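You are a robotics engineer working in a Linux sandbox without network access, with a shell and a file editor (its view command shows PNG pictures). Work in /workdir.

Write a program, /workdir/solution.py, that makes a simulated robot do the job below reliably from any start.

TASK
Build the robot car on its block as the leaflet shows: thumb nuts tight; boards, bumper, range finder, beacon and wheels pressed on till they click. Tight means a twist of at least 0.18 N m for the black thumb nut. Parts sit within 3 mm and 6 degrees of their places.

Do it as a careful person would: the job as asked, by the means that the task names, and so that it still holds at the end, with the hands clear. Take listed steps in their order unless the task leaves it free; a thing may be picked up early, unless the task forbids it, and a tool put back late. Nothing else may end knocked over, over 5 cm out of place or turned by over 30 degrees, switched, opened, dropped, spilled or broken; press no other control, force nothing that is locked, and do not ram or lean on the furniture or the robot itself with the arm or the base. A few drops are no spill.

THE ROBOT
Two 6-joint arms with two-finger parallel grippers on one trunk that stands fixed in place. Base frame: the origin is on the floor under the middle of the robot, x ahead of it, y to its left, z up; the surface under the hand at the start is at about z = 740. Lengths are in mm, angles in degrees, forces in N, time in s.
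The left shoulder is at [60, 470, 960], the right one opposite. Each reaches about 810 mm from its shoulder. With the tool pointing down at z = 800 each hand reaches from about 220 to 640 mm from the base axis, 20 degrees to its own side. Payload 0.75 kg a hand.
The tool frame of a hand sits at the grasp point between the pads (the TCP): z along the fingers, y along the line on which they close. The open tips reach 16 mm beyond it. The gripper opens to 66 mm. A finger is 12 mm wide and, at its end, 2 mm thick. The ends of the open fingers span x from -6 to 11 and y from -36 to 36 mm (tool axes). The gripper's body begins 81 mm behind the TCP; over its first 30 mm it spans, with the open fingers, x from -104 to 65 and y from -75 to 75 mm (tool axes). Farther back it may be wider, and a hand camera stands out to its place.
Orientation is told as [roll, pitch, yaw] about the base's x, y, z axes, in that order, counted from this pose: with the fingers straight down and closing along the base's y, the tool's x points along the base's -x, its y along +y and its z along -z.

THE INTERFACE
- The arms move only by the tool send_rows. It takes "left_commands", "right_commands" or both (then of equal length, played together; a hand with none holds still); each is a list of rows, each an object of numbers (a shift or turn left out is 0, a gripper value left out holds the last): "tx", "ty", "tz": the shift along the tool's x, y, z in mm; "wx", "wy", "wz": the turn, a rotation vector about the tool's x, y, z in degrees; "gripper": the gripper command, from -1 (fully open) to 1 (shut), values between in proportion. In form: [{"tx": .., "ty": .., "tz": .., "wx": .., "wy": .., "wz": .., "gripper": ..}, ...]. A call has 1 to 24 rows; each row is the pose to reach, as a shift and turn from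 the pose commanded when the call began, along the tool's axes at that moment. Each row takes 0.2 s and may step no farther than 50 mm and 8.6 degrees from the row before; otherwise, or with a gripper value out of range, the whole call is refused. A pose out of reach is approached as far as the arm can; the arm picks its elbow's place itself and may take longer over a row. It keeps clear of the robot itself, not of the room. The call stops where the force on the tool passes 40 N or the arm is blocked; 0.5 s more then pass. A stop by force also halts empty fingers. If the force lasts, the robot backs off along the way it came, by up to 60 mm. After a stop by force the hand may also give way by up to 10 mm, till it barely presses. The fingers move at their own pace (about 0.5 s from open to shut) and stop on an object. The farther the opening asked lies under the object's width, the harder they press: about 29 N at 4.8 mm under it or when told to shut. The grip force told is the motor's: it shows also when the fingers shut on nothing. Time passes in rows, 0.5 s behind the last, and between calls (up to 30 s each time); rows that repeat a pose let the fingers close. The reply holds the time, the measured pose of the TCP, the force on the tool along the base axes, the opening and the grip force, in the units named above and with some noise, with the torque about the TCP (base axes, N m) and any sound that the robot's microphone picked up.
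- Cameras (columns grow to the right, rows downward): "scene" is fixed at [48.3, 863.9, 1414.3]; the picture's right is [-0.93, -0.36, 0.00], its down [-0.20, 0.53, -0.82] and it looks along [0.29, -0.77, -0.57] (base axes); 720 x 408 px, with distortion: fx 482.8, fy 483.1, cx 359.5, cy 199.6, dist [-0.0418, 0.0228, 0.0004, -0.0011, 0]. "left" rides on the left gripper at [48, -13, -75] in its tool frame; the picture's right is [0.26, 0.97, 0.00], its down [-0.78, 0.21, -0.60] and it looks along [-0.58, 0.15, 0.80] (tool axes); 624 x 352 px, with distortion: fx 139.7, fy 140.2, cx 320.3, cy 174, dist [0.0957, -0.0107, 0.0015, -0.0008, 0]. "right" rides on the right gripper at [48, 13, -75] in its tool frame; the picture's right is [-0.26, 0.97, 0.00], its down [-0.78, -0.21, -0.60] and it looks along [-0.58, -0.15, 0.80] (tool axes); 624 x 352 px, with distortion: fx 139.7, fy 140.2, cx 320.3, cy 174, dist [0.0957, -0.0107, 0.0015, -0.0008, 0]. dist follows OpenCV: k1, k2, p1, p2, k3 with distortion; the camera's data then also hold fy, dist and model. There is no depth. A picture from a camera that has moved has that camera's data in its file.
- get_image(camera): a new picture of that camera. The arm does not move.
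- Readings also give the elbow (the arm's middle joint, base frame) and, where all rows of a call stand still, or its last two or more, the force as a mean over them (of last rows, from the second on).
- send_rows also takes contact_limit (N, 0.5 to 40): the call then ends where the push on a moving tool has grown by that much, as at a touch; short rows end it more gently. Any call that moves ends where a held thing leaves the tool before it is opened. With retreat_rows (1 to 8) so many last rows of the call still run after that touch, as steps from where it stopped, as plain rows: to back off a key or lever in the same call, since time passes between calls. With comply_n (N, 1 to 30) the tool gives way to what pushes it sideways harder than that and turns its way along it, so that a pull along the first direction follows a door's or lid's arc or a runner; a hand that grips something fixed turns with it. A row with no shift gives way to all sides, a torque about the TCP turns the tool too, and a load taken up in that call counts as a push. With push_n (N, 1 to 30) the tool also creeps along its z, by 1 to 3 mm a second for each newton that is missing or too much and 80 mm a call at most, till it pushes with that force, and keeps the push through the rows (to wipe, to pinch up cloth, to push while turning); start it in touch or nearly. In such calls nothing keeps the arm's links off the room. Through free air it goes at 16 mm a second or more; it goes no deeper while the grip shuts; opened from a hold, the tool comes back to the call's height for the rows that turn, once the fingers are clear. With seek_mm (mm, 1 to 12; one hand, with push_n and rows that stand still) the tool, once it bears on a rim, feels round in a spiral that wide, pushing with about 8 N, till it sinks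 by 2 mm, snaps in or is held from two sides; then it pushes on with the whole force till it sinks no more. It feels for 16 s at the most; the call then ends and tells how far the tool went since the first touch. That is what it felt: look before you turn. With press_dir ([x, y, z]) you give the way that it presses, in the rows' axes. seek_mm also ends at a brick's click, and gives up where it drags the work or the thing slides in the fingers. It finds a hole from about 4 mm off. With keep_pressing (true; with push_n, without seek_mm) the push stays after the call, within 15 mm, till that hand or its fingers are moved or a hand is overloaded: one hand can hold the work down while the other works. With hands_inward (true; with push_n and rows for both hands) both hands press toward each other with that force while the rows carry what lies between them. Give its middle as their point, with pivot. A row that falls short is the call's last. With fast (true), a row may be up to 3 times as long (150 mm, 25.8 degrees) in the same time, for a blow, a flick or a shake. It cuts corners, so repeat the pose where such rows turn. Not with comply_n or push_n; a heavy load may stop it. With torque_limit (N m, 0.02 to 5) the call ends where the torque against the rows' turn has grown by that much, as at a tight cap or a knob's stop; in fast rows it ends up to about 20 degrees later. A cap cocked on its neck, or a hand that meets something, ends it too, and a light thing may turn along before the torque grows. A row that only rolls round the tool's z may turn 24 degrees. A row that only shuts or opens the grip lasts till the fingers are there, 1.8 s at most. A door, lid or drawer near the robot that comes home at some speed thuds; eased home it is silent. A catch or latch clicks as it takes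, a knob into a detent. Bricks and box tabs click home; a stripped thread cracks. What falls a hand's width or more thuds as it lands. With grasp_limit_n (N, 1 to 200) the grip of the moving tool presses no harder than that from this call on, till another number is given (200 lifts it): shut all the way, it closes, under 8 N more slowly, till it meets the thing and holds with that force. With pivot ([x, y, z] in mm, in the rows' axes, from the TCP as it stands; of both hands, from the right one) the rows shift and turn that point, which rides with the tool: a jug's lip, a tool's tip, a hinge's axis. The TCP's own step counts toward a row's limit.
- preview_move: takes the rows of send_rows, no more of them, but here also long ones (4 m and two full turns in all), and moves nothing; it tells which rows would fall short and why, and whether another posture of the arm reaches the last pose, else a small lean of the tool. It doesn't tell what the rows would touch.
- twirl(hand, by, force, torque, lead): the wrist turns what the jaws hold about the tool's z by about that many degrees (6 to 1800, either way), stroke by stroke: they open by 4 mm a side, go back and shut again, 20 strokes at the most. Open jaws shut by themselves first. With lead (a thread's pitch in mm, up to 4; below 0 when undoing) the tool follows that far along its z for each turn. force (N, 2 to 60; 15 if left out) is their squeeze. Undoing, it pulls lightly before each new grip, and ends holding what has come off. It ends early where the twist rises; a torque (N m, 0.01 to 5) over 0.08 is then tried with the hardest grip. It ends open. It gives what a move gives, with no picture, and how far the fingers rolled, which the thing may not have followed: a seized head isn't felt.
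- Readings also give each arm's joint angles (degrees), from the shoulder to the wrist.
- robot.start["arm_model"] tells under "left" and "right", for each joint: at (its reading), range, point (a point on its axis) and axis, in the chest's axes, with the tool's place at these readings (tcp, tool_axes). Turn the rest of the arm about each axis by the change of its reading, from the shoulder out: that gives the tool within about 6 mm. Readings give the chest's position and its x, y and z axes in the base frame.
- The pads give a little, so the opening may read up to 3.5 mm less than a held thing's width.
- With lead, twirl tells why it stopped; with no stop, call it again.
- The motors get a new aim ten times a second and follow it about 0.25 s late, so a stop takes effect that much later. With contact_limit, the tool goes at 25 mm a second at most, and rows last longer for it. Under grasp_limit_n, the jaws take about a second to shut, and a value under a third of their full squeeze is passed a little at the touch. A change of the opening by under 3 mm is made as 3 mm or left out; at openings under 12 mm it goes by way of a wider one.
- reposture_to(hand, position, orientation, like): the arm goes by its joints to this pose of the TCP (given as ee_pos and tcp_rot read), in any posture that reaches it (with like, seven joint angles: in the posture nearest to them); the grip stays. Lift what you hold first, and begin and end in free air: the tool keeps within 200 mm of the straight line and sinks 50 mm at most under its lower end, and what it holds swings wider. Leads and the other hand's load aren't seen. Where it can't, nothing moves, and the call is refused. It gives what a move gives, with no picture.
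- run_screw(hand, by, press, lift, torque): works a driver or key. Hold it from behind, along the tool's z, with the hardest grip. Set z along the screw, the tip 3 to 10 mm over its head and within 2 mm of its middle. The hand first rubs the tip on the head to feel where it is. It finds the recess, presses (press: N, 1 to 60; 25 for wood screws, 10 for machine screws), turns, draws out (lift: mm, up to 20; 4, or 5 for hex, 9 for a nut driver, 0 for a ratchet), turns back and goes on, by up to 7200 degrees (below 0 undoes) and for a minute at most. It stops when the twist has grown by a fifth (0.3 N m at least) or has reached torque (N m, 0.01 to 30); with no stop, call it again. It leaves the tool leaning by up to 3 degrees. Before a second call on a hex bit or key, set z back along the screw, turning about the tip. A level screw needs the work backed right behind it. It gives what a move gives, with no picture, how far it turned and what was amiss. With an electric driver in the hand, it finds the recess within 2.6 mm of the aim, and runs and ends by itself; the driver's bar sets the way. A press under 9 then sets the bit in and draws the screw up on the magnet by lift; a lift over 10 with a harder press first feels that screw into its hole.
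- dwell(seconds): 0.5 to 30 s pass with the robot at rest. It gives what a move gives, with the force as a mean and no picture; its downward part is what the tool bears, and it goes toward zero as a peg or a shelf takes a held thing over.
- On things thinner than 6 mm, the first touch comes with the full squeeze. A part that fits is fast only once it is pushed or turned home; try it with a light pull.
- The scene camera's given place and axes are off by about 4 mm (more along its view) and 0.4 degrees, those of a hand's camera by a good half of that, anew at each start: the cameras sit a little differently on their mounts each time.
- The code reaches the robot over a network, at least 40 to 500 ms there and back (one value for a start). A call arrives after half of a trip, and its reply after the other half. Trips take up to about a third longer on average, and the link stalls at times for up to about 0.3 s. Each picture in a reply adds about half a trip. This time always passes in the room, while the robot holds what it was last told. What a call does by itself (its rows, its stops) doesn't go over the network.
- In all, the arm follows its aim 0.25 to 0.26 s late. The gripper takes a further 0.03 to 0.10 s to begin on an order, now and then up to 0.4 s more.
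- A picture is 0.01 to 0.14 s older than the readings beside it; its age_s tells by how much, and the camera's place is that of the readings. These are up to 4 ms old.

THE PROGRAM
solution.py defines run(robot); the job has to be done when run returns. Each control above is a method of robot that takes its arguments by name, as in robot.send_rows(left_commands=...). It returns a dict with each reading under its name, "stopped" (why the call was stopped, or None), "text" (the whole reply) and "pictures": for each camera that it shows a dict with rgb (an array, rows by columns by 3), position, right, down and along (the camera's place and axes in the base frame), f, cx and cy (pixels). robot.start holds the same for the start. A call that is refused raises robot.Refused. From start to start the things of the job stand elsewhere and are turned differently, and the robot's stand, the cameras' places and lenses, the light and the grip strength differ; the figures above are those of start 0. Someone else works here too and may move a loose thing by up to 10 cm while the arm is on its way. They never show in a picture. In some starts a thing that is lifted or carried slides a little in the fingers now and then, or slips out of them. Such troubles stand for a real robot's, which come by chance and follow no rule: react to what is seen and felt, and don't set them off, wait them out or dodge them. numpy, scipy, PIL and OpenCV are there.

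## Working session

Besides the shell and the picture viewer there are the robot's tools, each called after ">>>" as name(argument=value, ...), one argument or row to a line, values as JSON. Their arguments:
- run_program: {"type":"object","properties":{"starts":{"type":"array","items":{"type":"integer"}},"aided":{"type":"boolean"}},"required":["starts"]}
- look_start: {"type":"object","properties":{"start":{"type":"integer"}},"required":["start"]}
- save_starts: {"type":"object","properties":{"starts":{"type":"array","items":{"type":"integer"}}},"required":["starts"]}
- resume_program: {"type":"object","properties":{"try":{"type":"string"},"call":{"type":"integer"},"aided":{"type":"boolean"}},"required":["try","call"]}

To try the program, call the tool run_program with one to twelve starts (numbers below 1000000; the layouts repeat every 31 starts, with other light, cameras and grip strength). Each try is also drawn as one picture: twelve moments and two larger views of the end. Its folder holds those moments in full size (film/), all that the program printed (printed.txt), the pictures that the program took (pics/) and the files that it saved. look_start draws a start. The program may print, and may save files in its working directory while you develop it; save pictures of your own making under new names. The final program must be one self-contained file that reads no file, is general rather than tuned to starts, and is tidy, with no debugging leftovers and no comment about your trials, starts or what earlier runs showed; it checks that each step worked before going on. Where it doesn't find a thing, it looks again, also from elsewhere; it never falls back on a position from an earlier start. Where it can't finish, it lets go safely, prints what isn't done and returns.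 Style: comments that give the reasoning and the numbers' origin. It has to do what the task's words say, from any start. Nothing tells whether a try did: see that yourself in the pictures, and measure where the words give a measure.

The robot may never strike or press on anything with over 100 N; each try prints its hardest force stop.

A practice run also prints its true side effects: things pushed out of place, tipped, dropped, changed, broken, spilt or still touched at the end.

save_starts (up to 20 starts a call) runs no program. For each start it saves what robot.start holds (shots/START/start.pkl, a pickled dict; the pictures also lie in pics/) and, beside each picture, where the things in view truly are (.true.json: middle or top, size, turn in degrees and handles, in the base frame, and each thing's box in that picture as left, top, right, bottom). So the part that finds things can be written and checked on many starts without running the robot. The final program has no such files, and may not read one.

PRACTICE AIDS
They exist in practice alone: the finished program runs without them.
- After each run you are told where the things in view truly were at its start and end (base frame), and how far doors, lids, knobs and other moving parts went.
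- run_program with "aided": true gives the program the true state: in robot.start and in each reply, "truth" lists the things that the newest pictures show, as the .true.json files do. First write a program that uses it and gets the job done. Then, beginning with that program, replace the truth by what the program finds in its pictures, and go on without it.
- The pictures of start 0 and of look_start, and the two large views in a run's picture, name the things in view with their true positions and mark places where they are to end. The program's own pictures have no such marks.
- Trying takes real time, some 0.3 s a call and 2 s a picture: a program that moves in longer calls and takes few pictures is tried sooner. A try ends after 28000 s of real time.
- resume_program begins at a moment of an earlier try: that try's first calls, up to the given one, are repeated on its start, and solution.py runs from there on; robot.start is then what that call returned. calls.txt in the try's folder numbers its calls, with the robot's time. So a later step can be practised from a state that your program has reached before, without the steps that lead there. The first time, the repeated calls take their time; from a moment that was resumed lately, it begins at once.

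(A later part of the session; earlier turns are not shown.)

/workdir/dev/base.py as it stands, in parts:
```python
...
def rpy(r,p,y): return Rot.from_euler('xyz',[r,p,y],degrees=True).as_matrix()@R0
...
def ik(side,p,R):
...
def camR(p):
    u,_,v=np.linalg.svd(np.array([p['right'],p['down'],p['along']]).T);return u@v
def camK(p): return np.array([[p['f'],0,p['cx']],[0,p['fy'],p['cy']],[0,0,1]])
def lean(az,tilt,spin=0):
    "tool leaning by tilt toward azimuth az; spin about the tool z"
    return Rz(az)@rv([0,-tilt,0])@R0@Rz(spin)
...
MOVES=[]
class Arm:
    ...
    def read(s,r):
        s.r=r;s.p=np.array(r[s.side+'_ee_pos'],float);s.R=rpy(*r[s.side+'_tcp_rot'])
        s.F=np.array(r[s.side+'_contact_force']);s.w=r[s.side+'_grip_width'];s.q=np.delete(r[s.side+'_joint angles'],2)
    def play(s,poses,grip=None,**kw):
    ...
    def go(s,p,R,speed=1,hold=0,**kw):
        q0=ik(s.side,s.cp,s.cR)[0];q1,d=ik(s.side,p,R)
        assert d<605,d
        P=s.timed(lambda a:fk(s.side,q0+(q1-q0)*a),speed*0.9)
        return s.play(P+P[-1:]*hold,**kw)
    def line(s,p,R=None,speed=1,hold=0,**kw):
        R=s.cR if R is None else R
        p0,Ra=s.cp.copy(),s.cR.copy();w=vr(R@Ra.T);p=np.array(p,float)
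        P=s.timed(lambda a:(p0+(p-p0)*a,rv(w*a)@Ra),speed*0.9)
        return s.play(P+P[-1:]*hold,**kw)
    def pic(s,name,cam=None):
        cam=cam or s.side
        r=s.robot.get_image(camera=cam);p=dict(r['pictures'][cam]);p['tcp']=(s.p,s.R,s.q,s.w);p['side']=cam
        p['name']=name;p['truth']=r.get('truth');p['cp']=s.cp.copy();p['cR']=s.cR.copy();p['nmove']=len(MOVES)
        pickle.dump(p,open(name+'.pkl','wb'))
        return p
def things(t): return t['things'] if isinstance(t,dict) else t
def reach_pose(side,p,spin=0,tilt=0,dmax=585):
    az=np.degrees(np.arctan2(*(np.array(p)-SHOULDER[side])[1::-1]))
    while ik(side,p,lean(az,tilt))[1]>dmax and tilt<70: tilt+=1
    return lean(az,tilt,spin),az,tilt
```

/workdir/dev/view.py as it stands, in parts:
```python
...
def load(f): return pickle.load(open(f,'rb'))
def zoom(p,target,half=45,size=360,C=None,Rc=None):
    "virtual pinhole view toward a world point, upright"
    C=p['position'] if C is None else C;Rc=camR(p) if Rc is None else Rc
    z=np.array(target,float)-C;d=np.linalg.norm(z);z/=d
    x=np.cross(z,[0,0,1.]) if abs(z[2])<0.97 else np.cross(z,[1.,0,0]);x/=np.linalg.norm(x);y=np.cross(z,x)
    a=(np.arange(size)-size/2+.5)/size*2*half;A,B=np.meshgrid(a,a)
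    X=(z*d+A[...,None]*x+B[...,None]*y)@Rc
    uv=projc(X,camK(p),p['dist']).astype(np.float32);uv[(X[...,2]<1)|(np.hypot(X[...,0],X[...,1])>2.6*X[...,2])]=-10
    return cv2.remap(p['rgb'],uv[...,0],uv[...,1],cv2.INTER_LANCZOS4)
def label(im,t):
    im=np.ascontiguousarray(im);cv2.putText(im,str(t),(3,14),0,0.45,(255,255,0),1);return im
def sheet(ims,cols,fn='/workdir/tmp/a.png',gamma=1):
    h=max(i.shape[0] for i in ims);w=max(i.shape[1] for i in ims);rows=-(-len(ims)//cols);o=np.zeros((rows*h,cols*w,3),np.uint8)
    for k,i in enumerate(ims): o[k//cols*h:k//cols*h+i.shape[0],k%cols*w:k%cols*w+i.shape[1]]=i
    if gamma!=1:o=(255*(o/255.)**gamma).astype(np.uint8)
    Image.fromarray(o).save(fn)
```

View /workdir/tmp/a.png

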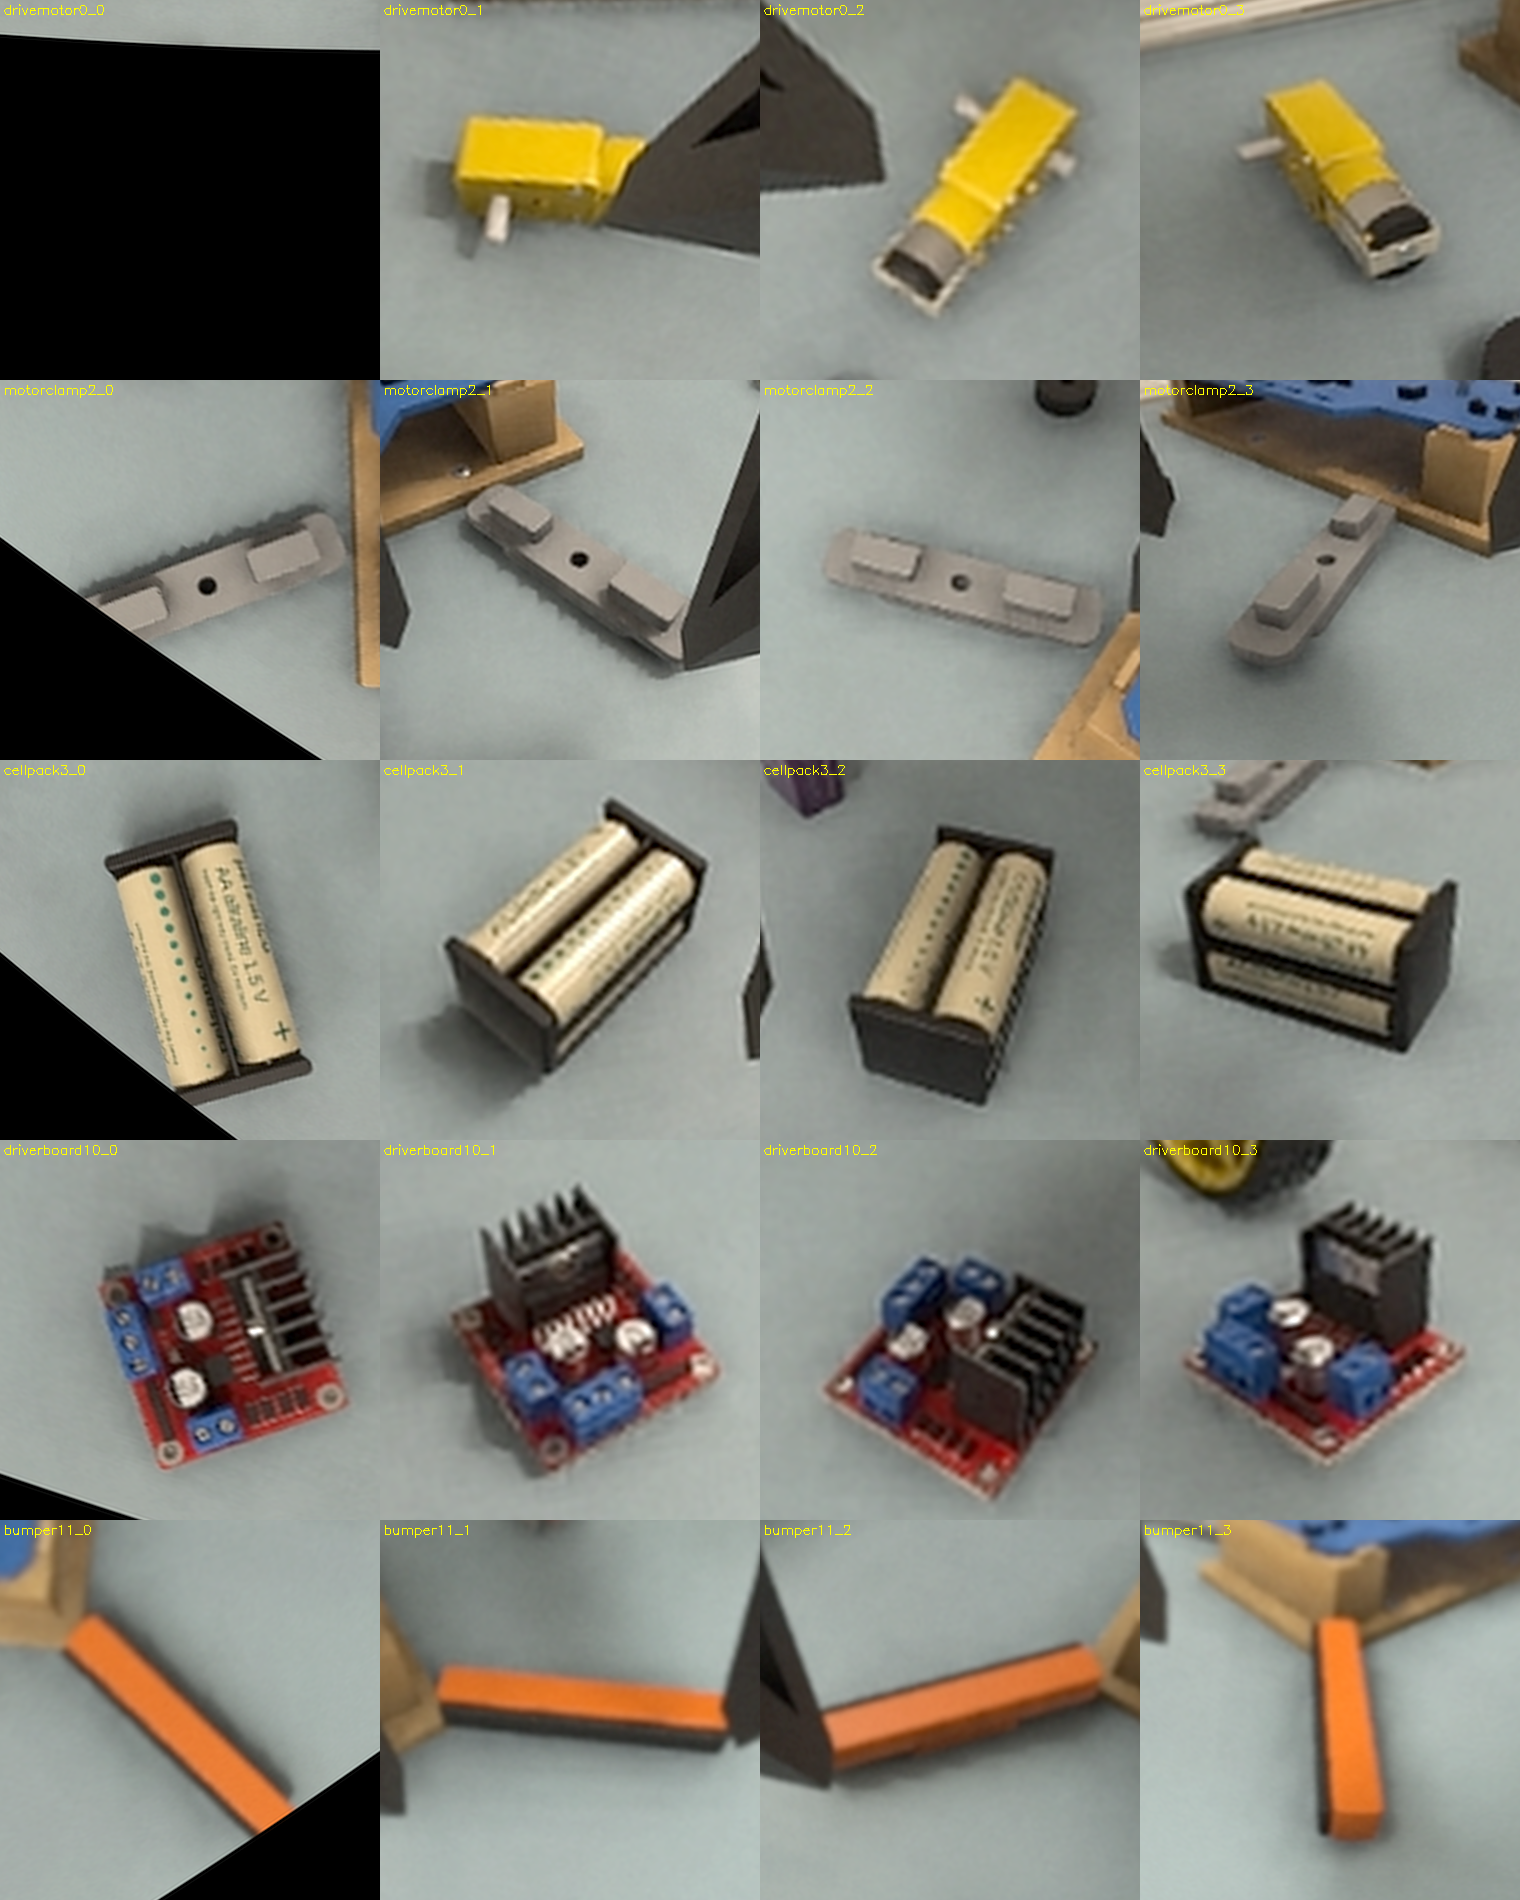

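View /workdir/tmp/b.png

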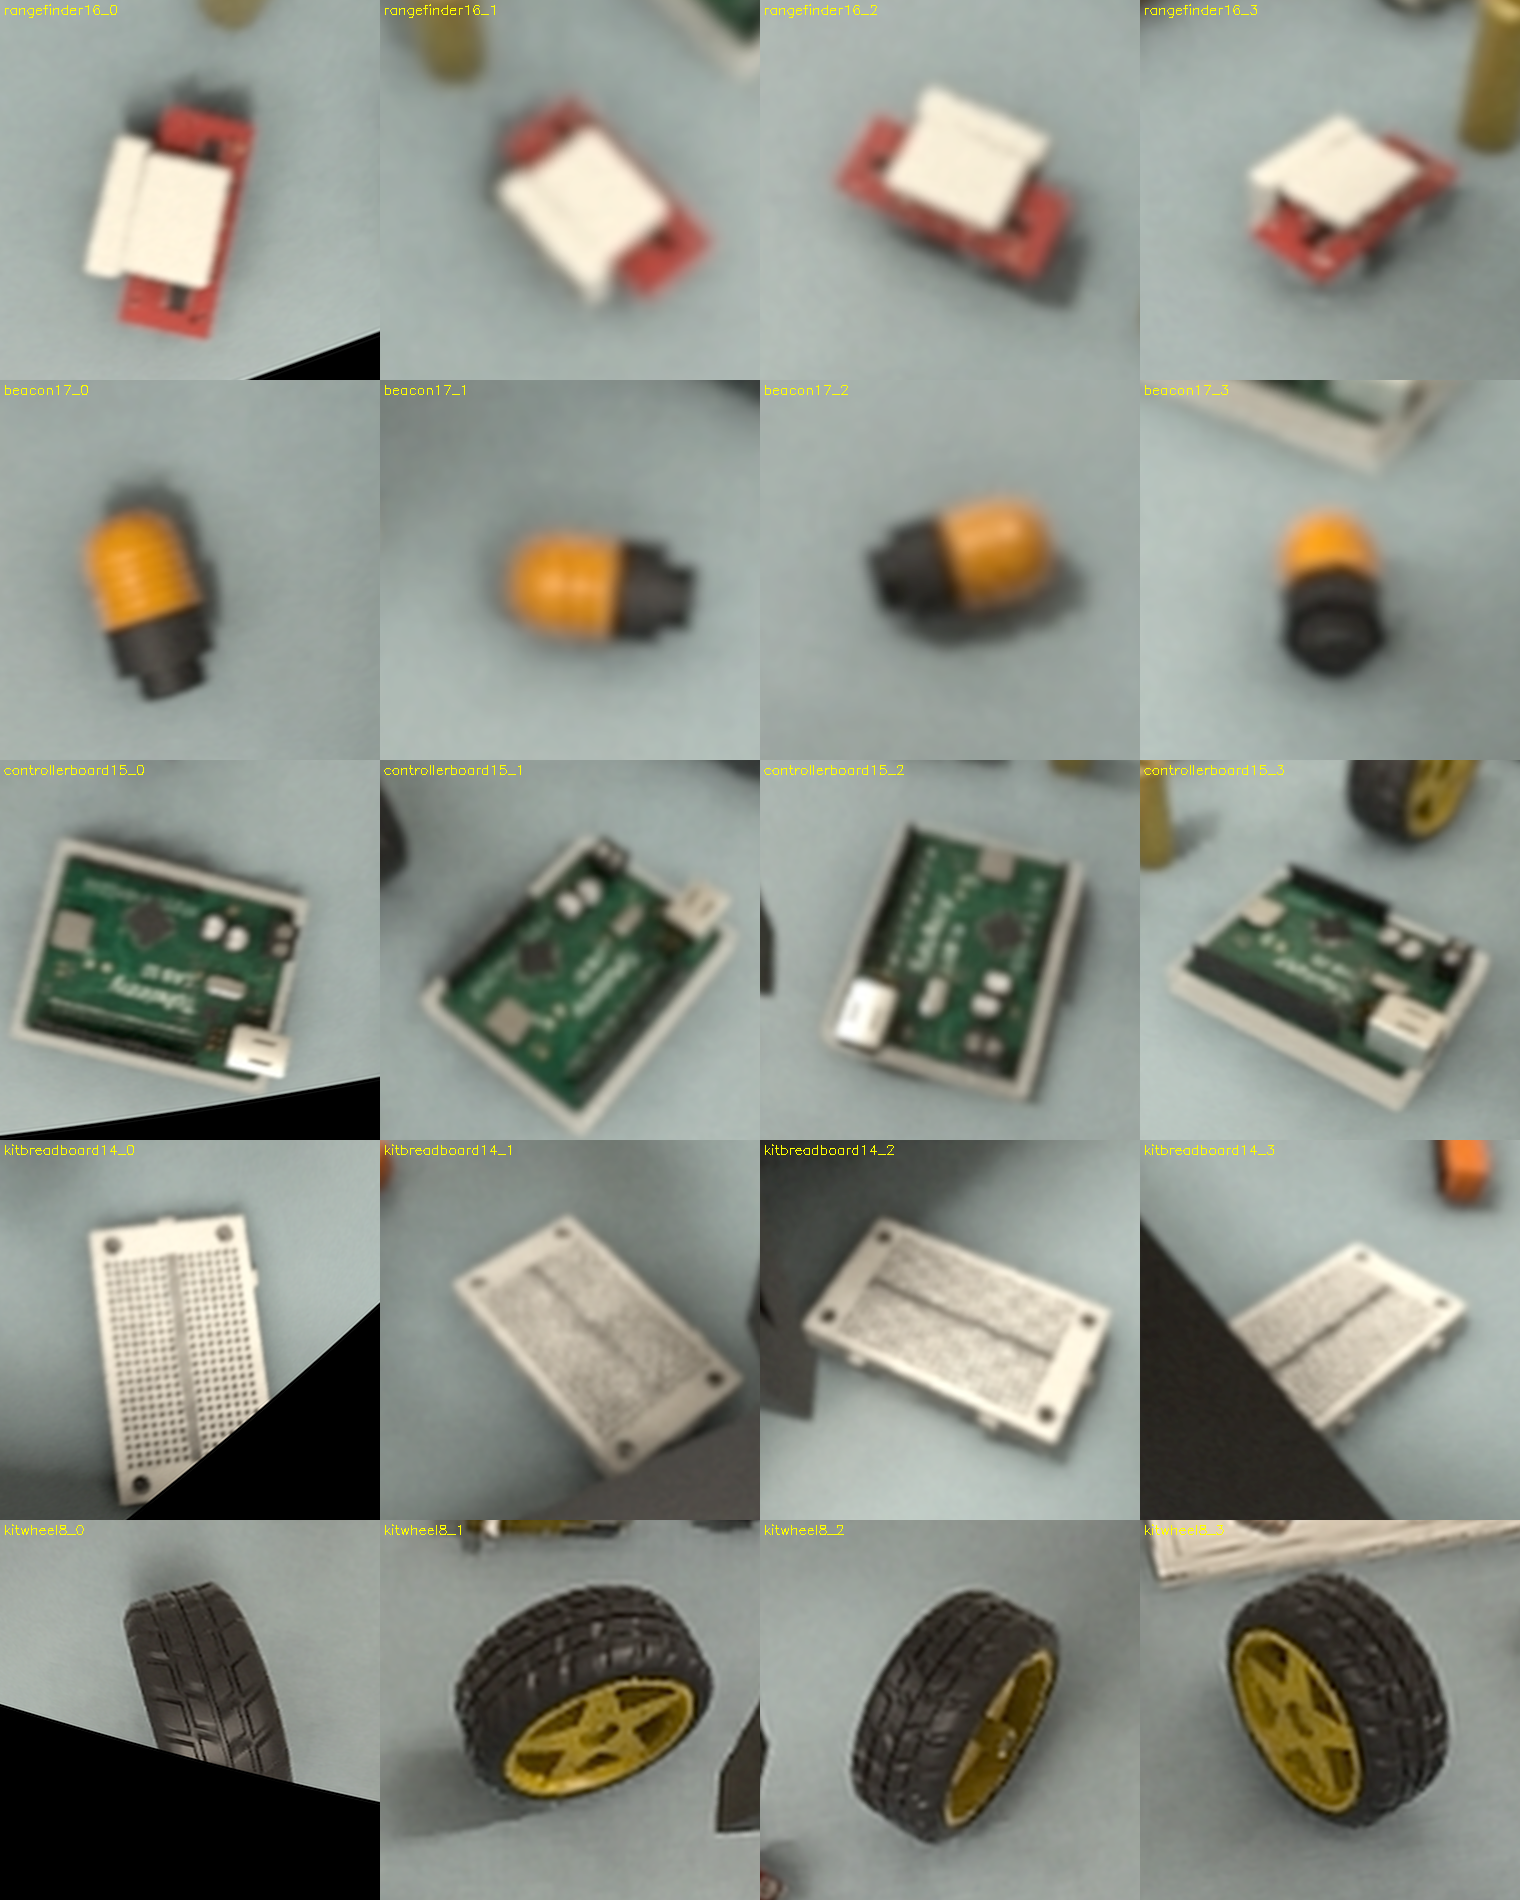

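```bash
cd /workdir; cat > tmp/t.py <<'E'
exec(open('dev/view.py').read())
ims=[]
for n in ['chassisL_0','chassisL_1','chassisL_3','chassisL_4','chassis_1','chassis_3']:
    p=load(f'runs/005_start1/{n}.pkl');ims.append(label(cv2.resize(p['rgb'][:290,60:560],None,fx=2,fy=2,interpolation=cv2.INTER_LANCZOS4),n))
sheet(ims,2,gamma=0.8)
E
python3 tmp/t.py
```

```text
(no output)
```

View /workdir/tmp/a.png

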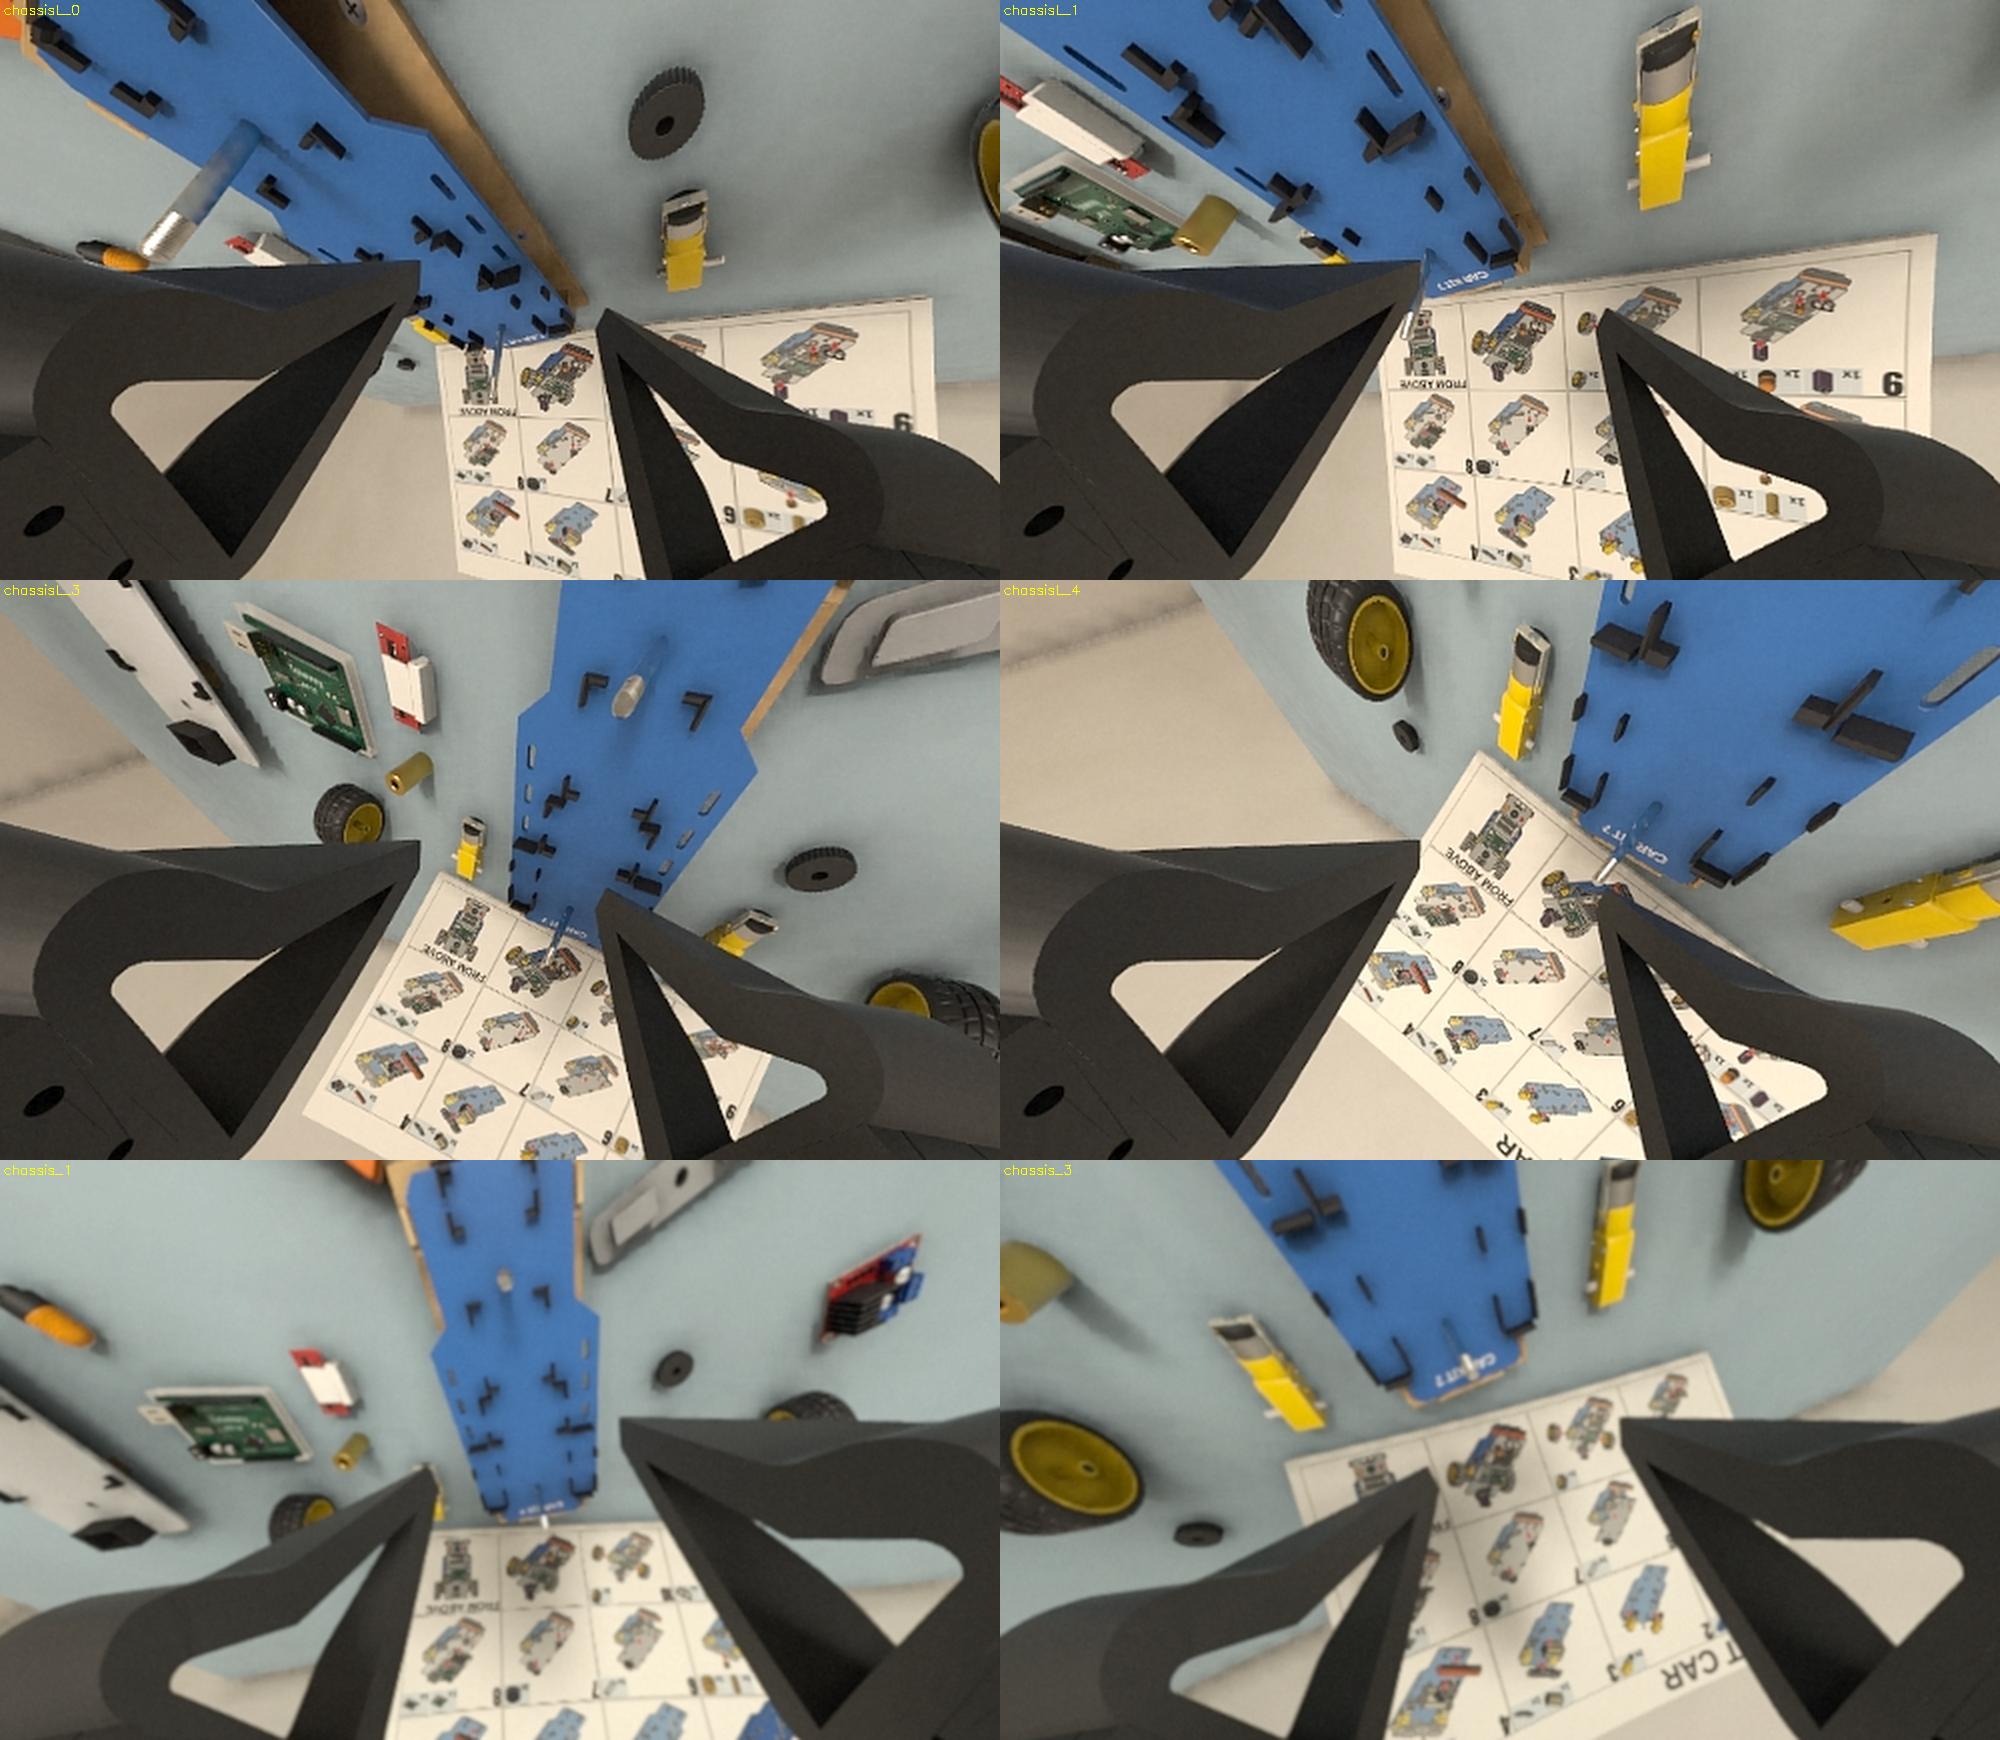

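```bash
cd /workdir
cat > tmp/t.py <<'E'
exec(open('dev/view.py').read())
for s in range(16):
    d=load(f'shots/{s}/start.pkl');o=[]
    for c in('left','right','scene'):
        g=d['pictures'][c]['rgb'].astype(np.float32).mean(-1)
        m=lambda g:np.hypot(cv2.Sobel(g,5,1,0),cv2.Sobel(g,5,0,1))
        a=m(g);b=m(cv2.GaussianBlur(g,(0,0),1.5));k=b>np.percentile(b,99)
        fl=b<np.percentile(b,30)
        o+=[c,round(float(np.percentile(a[k],70)/np.percentile(b[k],70)),2),round(float((g-cv2.GaussianBlur(g,(0,0),1.5))[fl].std()),1),int(np.median(g))]
    print(s,*o)
T=json.load(open('shots/1/pics/000_scene.true.json'))['things']
fs=sorted(glob.glob('runs/005_start1/*.pkl'));ims=[]
for n in ['car deck']:
    for f in fs:
        if n.replace(' ','') in f:
            p=load(f);c=min([t for t in T if t['name']==n],key=lambda t:np.linalg.norm(p['position']-t['centre']))
            ims.append(label(cv2.resize(p['rgb'][:250,110:530],None,fx=2,fy=2,interpolation=cv2.INTER_LANCZOS4),p['name']))
sheet(ims,2)
E
python3 tmp/t.py
```

```text
0 left 1.9 0.8 75 right 1.85 2.0 109 scene 1.83 0.7 113
1 left 2.12 1.3 71 right 1.61 0.9 132 scene 2.3 1.6 99
2 left 2.03 1.4 88 right 1.81 2.0 67 scene 1.87 0.9 151
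3 left 1.61 1.2 77 right 1.83 1.5 120 scene 2.23 2.0 129
4 left 1.87 1.8 69 right 1.57 0.6 113 scene 1.84 0.8 137
5 left 1.69 1.4 88 right 1.86 1.1 128 scene 2.11 1.1 118
6 left 1.59 0.8 78 right 1.73 1.0 89 scene 2.01 1.7 132
7 left 1.59 0.9 76 right 1.8 1.8 93 scene 2.12 1.0 123
8 left 1.79 1.9 90 right 1.73 1.3 69 scene 1.86 2.0 113
9 left 1.68 0.7 120 right 1.53 1.3 71 scene 1.84 1.0 115
10 left 1.97 1.5 75 right 1.91 0.9 141 scene 1.94 1.4 113
11 left 1.87 1.0 73 right 1.57 2.0 108 scene 1.88 1.4 108
12 left 2.07 1.7 108 right 1.76 0.8 106 scene 2.2 1.1 119
13 left 1.98 1.5 61 right 1.67 1.4 88 scene 2.22 0.9 141
14 left 1.73 1.7 84 right 1.68 1.3 105 scene 2.04 1.0 112
15 left 1.71 0.7 100 right 2.04 1.1 115 scene 2.18 1.1 121
```

View /workdir/tmp/a.png

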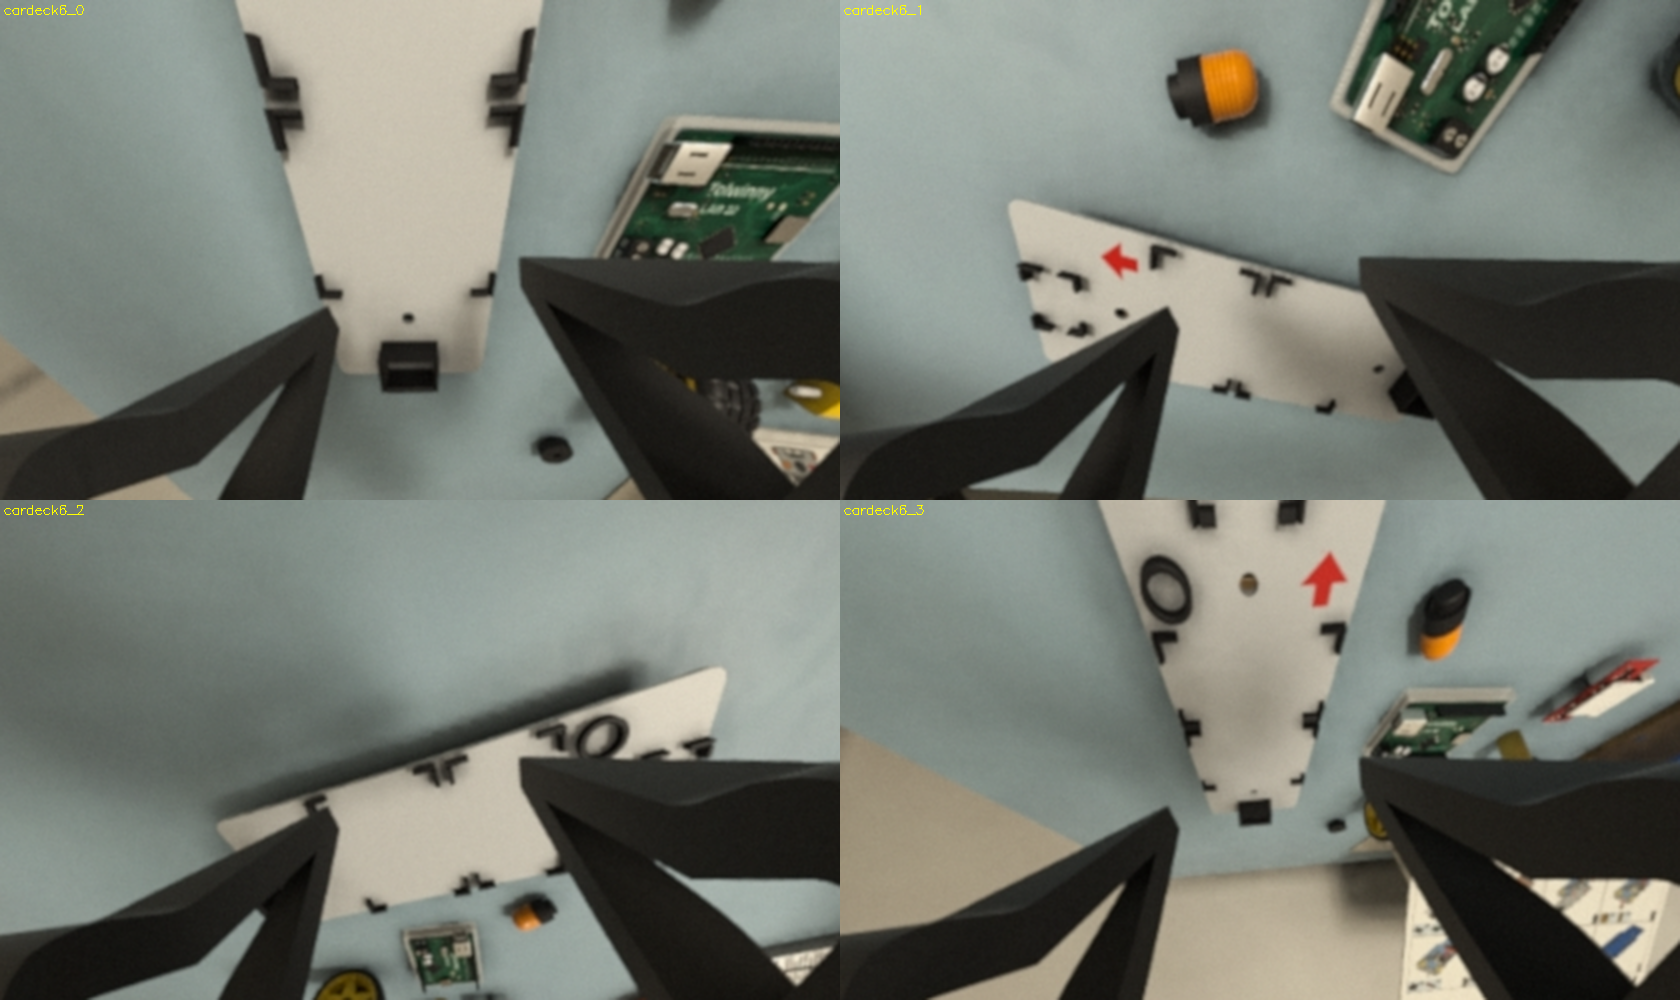

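```bash
cd /workdir; python3 - <<'E'
import json
al={}
for c in ['scene','left','right']:
    for t in json.load(open(f'shots/10/pics/000_{c}.true.json'))['things']: al[(t['name'],tuple(t['centre']))]=t
for t in al.values(): print(t['name'],t['centre'],t['size'],t['yaw'],t['tilt'])
exec(open('dev/view.py').read())
p=load('shots/10/start.pkl')['pictures']['scene']
for n,u,v,z in (('rf',408,284,755),('beacon',398,259,750),('leafbr',563,249,741),('leafbl',443,153,741)):
    r=camR(p)@np.r_[cv2.undistortPoints(np.array([[[u,v]]],float),camK(p),p['dist'])[0,0],1];print(n,p['position']+r*(z-p['position'][2])/r[2])
E
cat dev/base.py > solution.py; cat >> solution.py <<'E'
def run(robot):
    A={'left':Arm(robot,'left'),'right':Arm(robot,'right')}
    T=things(robot.start['truth'])
    p=robot.start['pictures']['scene']
    def onz(u,v,z):
        r=camR(p)@np.r_[cv2.undistortPoints(np.array([[[u,v]]],float),camK(p),p['dist'])[0,0],1];return p['position']+r*(z-p['position'][2])/r[2]
    T=[t for t in T if t['name'] not in('range finder','beacon')]+[dict(name='range finder',centre=onz(408,284,752),foot_top_z=[740,759]),dict(name='beacon',centre=onz(398,259,750),foot_top_z=[740,758])]
    br=onz(563,249,741);bl=onz(443,153,741);ex=(br-bl)/np.linalg.norm(br-bl);hz=np.cross([0,0,1],ex);ey=hz*.5+[0,0,.866];n=np.cross(ex,ey)
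    def park(side): sg=1 if side=='left' else -1; A[side].go([260,430*sg,1000],rpy(0,0,0))
    def safe(p):
        for o in T:
            if np.hypot(*(np.array(o['centre'])-p)[:2])<75+(70 if 'deck' in o['name'] else 0): p[2]=max(p[2],o['foot_top_z'][1]+32)
        if 350<p[0]<690 and -150<p[1]<55: p[2]=max(p[2],875)
        return p
    def shot(a,name,p,spin,tl):
        p=safe(np.array(p,float));R,az,tilt=reach_pose(a.side,p,spin,tl)
        if tilt>20 and spin: p[2]+=25;R,az,tilt=reach_pose(a.side,p,spin,tl)
        if tilt>48 or (p-br)@n<45 or (p-R[:,0]*104-R[:,2]*90-br)@n<25: return
        up=p.copy();up[2]=max(890,p[2]+5);Ru=reach_pose(a.side,up,spin,tilt)[0]
        a.go(up,Ru);a.line(p,R,hold=2);a.pic(name);a.line(up,Ru)
    park('right');t0=time.time()
    for side in A:
        a=A[side];sg=1 if side=='left' else -1
        a.go([300,480*sg,900],rpy(0,0,0))
        for g in (-1,-.5,0,.5,1):
            a.play([(a.cp,a.cR)]*4,grip=g);a.pic(f'finger_{side}_{g}');print(side,g,a.w)
        a.play([(a.cp,a.cR)]*4,grip=-1)
        for k,(x,y) in enumerate(((330,330),(330,80),(500,380),(520,130))):
            shot(a,f'survey_{side}_{k}',[x,y*sg,930],0,0)
        for i,t in enumerate(T):
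            c=np.array(t['centre'],float)
            if (c[1]>-20)!=(side=='left'): continue
            nm=t['name'].replace(' ','')+str(i)
            views=((0,10,0),(75,-25,0),(-75,-25,0),(140,-25,0),(-140,-25,0),(0,-60,40))
            if 'deck' in nm: views=[(s,o,0) for s in(0,60,-60,125,-125) for o in (50,-20,-80)]+[(0,-150,40),(60,-110,20),(-60,-110,20)]
            for k,(spin,off,tl) in enumerate(views):
                R,az,tilt=reach_pose(side,c+[0,0,60],spin,tl)
                if tilt>12 and abs(spin)>100: continue
                u=-R[:,0].copy();u[2]=0;u/=np.linalg.norm(u)
                p_=c+u*(off-(tilt*1.3 if not tl else 0));p_[2]=max(t['foot_top_z'][1]+25,782)+(15 if tl else 0)
                shot(a,f'{nm}_{k}',p_,spin,tl)
        if side=='right':
            V=[(x,-48,880,45,0) for x in(400,440,480,520,560,600)]+[(x,y,880,s,0) for x in(420,480) for y,s in((-90,0),(-20,-70),(-60,140))]+[(400,-165,810,0,30),(470,-165,810,0,30),(540,-165,820,0,30),(330,-48,800,45,20),(320,-90,800,20,30),(560,-90,880,0,0),(620,-70,880,0,0),(650,-100,880,-30,0)]
        else: V=[(x,y,z,s,tl) for x,y,z,s,tl in((420,70,810,0,30),(490,70,820,0,30),(550,70,830,0,30),(400,-30,880,-45,0),(450,-30,880,-45,0),(500,-30,880,-45,0),(550,-20,880,-45,0),(430,0,880,0,0),(500,0,880,0,0),(570,0,880,0,0))]
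        for k,(x,y,z,spin,tl) in enumerate(V): shot(a,f'chassis_{side}_{k}',[x,y,z],spin,tl)
        if side=='right':
            for k,(u,v,off) in enumerate(((359,46,45),(359,30,60),(258,46,50),(359,129,45),(359,212,45))):
                tip=bl+ex*u+ey*(v+30)+n*off
                R,az,tilt=reach_pose(side,tip,0,45,598)
                if ik(side,tip+[-30,0,25],R)[0][4]<18: R=lean(az-25,tilt)
                try: a.go(tip+[-30,0,25],R);a.line(tip,R,hold=2);a.pic(f'leafz_{k}');a.line(tip+[-30,0,25],R)
                except AssertionError: pass
            a.go([560,-200,1000],rpy(0,-30,20))
        park(side)
    A['right'].go([440,-90,900],rpy(0,0,0));A['left'].go([400,250,960],lean(-60,40));A['left'].go([440,90,930],lean(-90,72))
    for g in (-1,1):
        for k,y in enumerate((0,45,90,135,180) if g<0 else (180,135,90,45,0)):
            A['right'].go([440,-90,900],rpy(0,0,y),grip=g,hold=2);p=A['left'].pic(f'mutual_{g}_{y}');p['other']=(A['right'].p,A['right'].R);pickle.dump(p,open(p['name']+'.pkl','wb'))
            if y in (0,90): p=A['left'].pic(f'mutualscene_{g}_{y}',cam='scene');p['other']=(A['right'].p,A['right'].R);pickle.dump(p,open(p['name']+'.pkl','wb'))
    A['left'].go([400,250,960],lean(-60,40));park('left');park('right')
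    A['left'].pic('scene',cam='scene')
    pickle.dump(MOVES,open('moves.pkl','wb'));print(time.time()-t0,MOVES[-1]['t'])
E
```

```text
drive motor [598.0, 105.0, 751.0] [22.0, 65.0, 36.0] -176.0 90
drive motor [581.0, -185.0, 751.0] [22.0, 65.0, 36.0] 3.0 90
motor clamp [387.0, 74.0, 749.0] [102.0, 22.0, 18.0] 40.0 0
cell pack [399.0, 169.0, 755.0] [58.0, 31.0, 30.0] 107.0 0
short spacer [284.0, -37.0, 746.0] [15.0, 15.0, 13.0] 51.0 0
long spacer [603.0, 36.0, 760.0] [15.0, 15.0, 40.0] -45.0 0
car deck [471.0, -443.0, 771.0] [86.0, 229.0, 22.0] -69.0 0
purple battery [448.0, 319.0, 763.0] [26.0, 17.0, 46.0] 16.0 0
kit wheel [494.0, 71.0, 773.0] [65.0, 65.0, 26.0] 56.0 90
kit wheel [615.0, -251.0, 773.0] [65.0, 65.0, 26.0] 89.0 90
driver board [276.0, 200.0, 755.0] [43.0, 43.0, 30.0] 112.0 0
bumper [609.0, 191.0, 750.0] [100.0, 18.0, 20.0] -147.0 0
black thumb nut [622.0, -130.0, 747.0] [25.0, 25.0, 15.0] 38.0 0
black thumb nut [365.0, -154.0, 747.0] [25.0, 25.0, 15.0] 4.0 0
kit breadboard [660.0, -367.0, 745.0] [76.0, 44.0, 10.0] 99.0 0
controller board [501.0, -295.0, 750.0] [78.0, 60.0, 20.0] -92.0 0
rf [ 405.15 -316.68  755.  ]
beacon [ 418.81 -247.93  750.  ]
leafbr [ 724.26 -329.21  741.  ]
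leafbl [687.4   68.38 741.  ]
```

>>> run_program(
  starts=[10],
  aided=true,
)

```text
start 10: the program ran to its end; ended at 2632 s after 891 calls; force stops 0; side effects: none; picture: runs/006_start10/film.png
truly, at the start (base frame, mm): drive motor middle [598.0, 105.0, 751.0], turned -176.0 degrees; drive motor middle [581.0, -185.0, 751.0], turned 3.0 degrees; motor clamp middle [387.0, 74.0, 749.0], turned 40.0 degrees; cell pack middle [399.0, 169.0, 755.0], turned 107.0 degrees; short spacer middle [284.0, -37.0, 746.0], turned 51.0 degrees; long spacer middle [603.0, 36.0, 760.0], turned -45.0 degrees; car deck middle [471.0, -443.0, 771.0], turned -69.0 degrees; purple battery middle [448.0, 319.0, 763.0], turned 16.0 degrees; kit wheel middle [494.0, 71.0, 773.0], turned 56.0 degrees; kit wheel middle [615.0, -251.0, 773.0], turned 89.0 degrees; driver board middle [276.0, 200.0, 755.0], turned 112.0 degrees; bumper middle [609.0, 191.0, 750.0], turned -147.0 degrees; black thumb nut middle [622.0, -130.0, 747.0], turned 38.0 degrees; black thumb nut middle [365.0, -154.0, 747.0], turned 4.0 degrees; kit breadboard middle [660.0, -367.0, 745.0], turned 99.0 degrees; controller board middle [501.0, -295.0, 750.0], turned -92.0 degrees
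truly, at the end (base frame, mm): drive motor middle [598.0, 105.0, 751.0], turned -176.0 degrees; drive motor middle [581.0, -185.0, 751.0], turned 3.0 degrees; motor clamp middle [387.0, 74.0, 749.0], turned 40.0 degrees; cell pack middle [399.0, 169.0, 755.0], turned 107.0 degrees; short spacer middle [284.0, -37.0, 746.0], turned 51.0 degrees; long spacer middle [603.0, 36.0, 760.0], turned -45.0 degrees; car deck middle [471.0, -443.0, 771.0], turned -69.0 degrees; purple battery middle [448.0, 319.0, 763.0], turned 16.0 degrees; kit wheel middle [494.0, 71.0, 773.0], turned 56.0 degrees; kit wheel middle [615.0, -251.0, 773.0], turned 89.0 degrees; driver board middle [276.0, 200.0, 755.0], turned 112.0 degrees; bumper middle [609.0, 191.0, 750.0], turned -147.0 degrees; black thumb nut middle [622.0, -130.0, 747.0], turned 38.0 degrees; black thumb nut middle [365.0, -154.0, 747.0], turned 4.0 degrees; kit breadboard middle [660.0, -367.0, 745.0], turned 99.0 degrees; controller board middle [501.0, -295.0, 750.0], turned -92.0 degrees
left -1 65.9
left -0.5 50.0
left 0 33.0
left 0.5 16.9
left 1 0.0
right -1 65.9
right -0.5 50.0
right 0 33.0
right 0.5 16.9
right 1 0.0
764.8960194587708 2631.3
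```

```bash
cd /workdir
cat > tmp/t.py <<'E'
exec(open('dev/view.py').read())
ims=[]
for n in ['mutual_-1_0','mutual_-1_45','mutual_-1_90','mutual_1_90','mutual_1_135','mutual_1_180']:
    p=load(f'runs/006_start10/{n}.pkl');ims.append(label(zoom(p,p['other'][0]+[0,0,70],140,520),n))
sheet(ims,3,gamma=0.55)
E
python3 tmp/t.py
```

```text
(no output)
```

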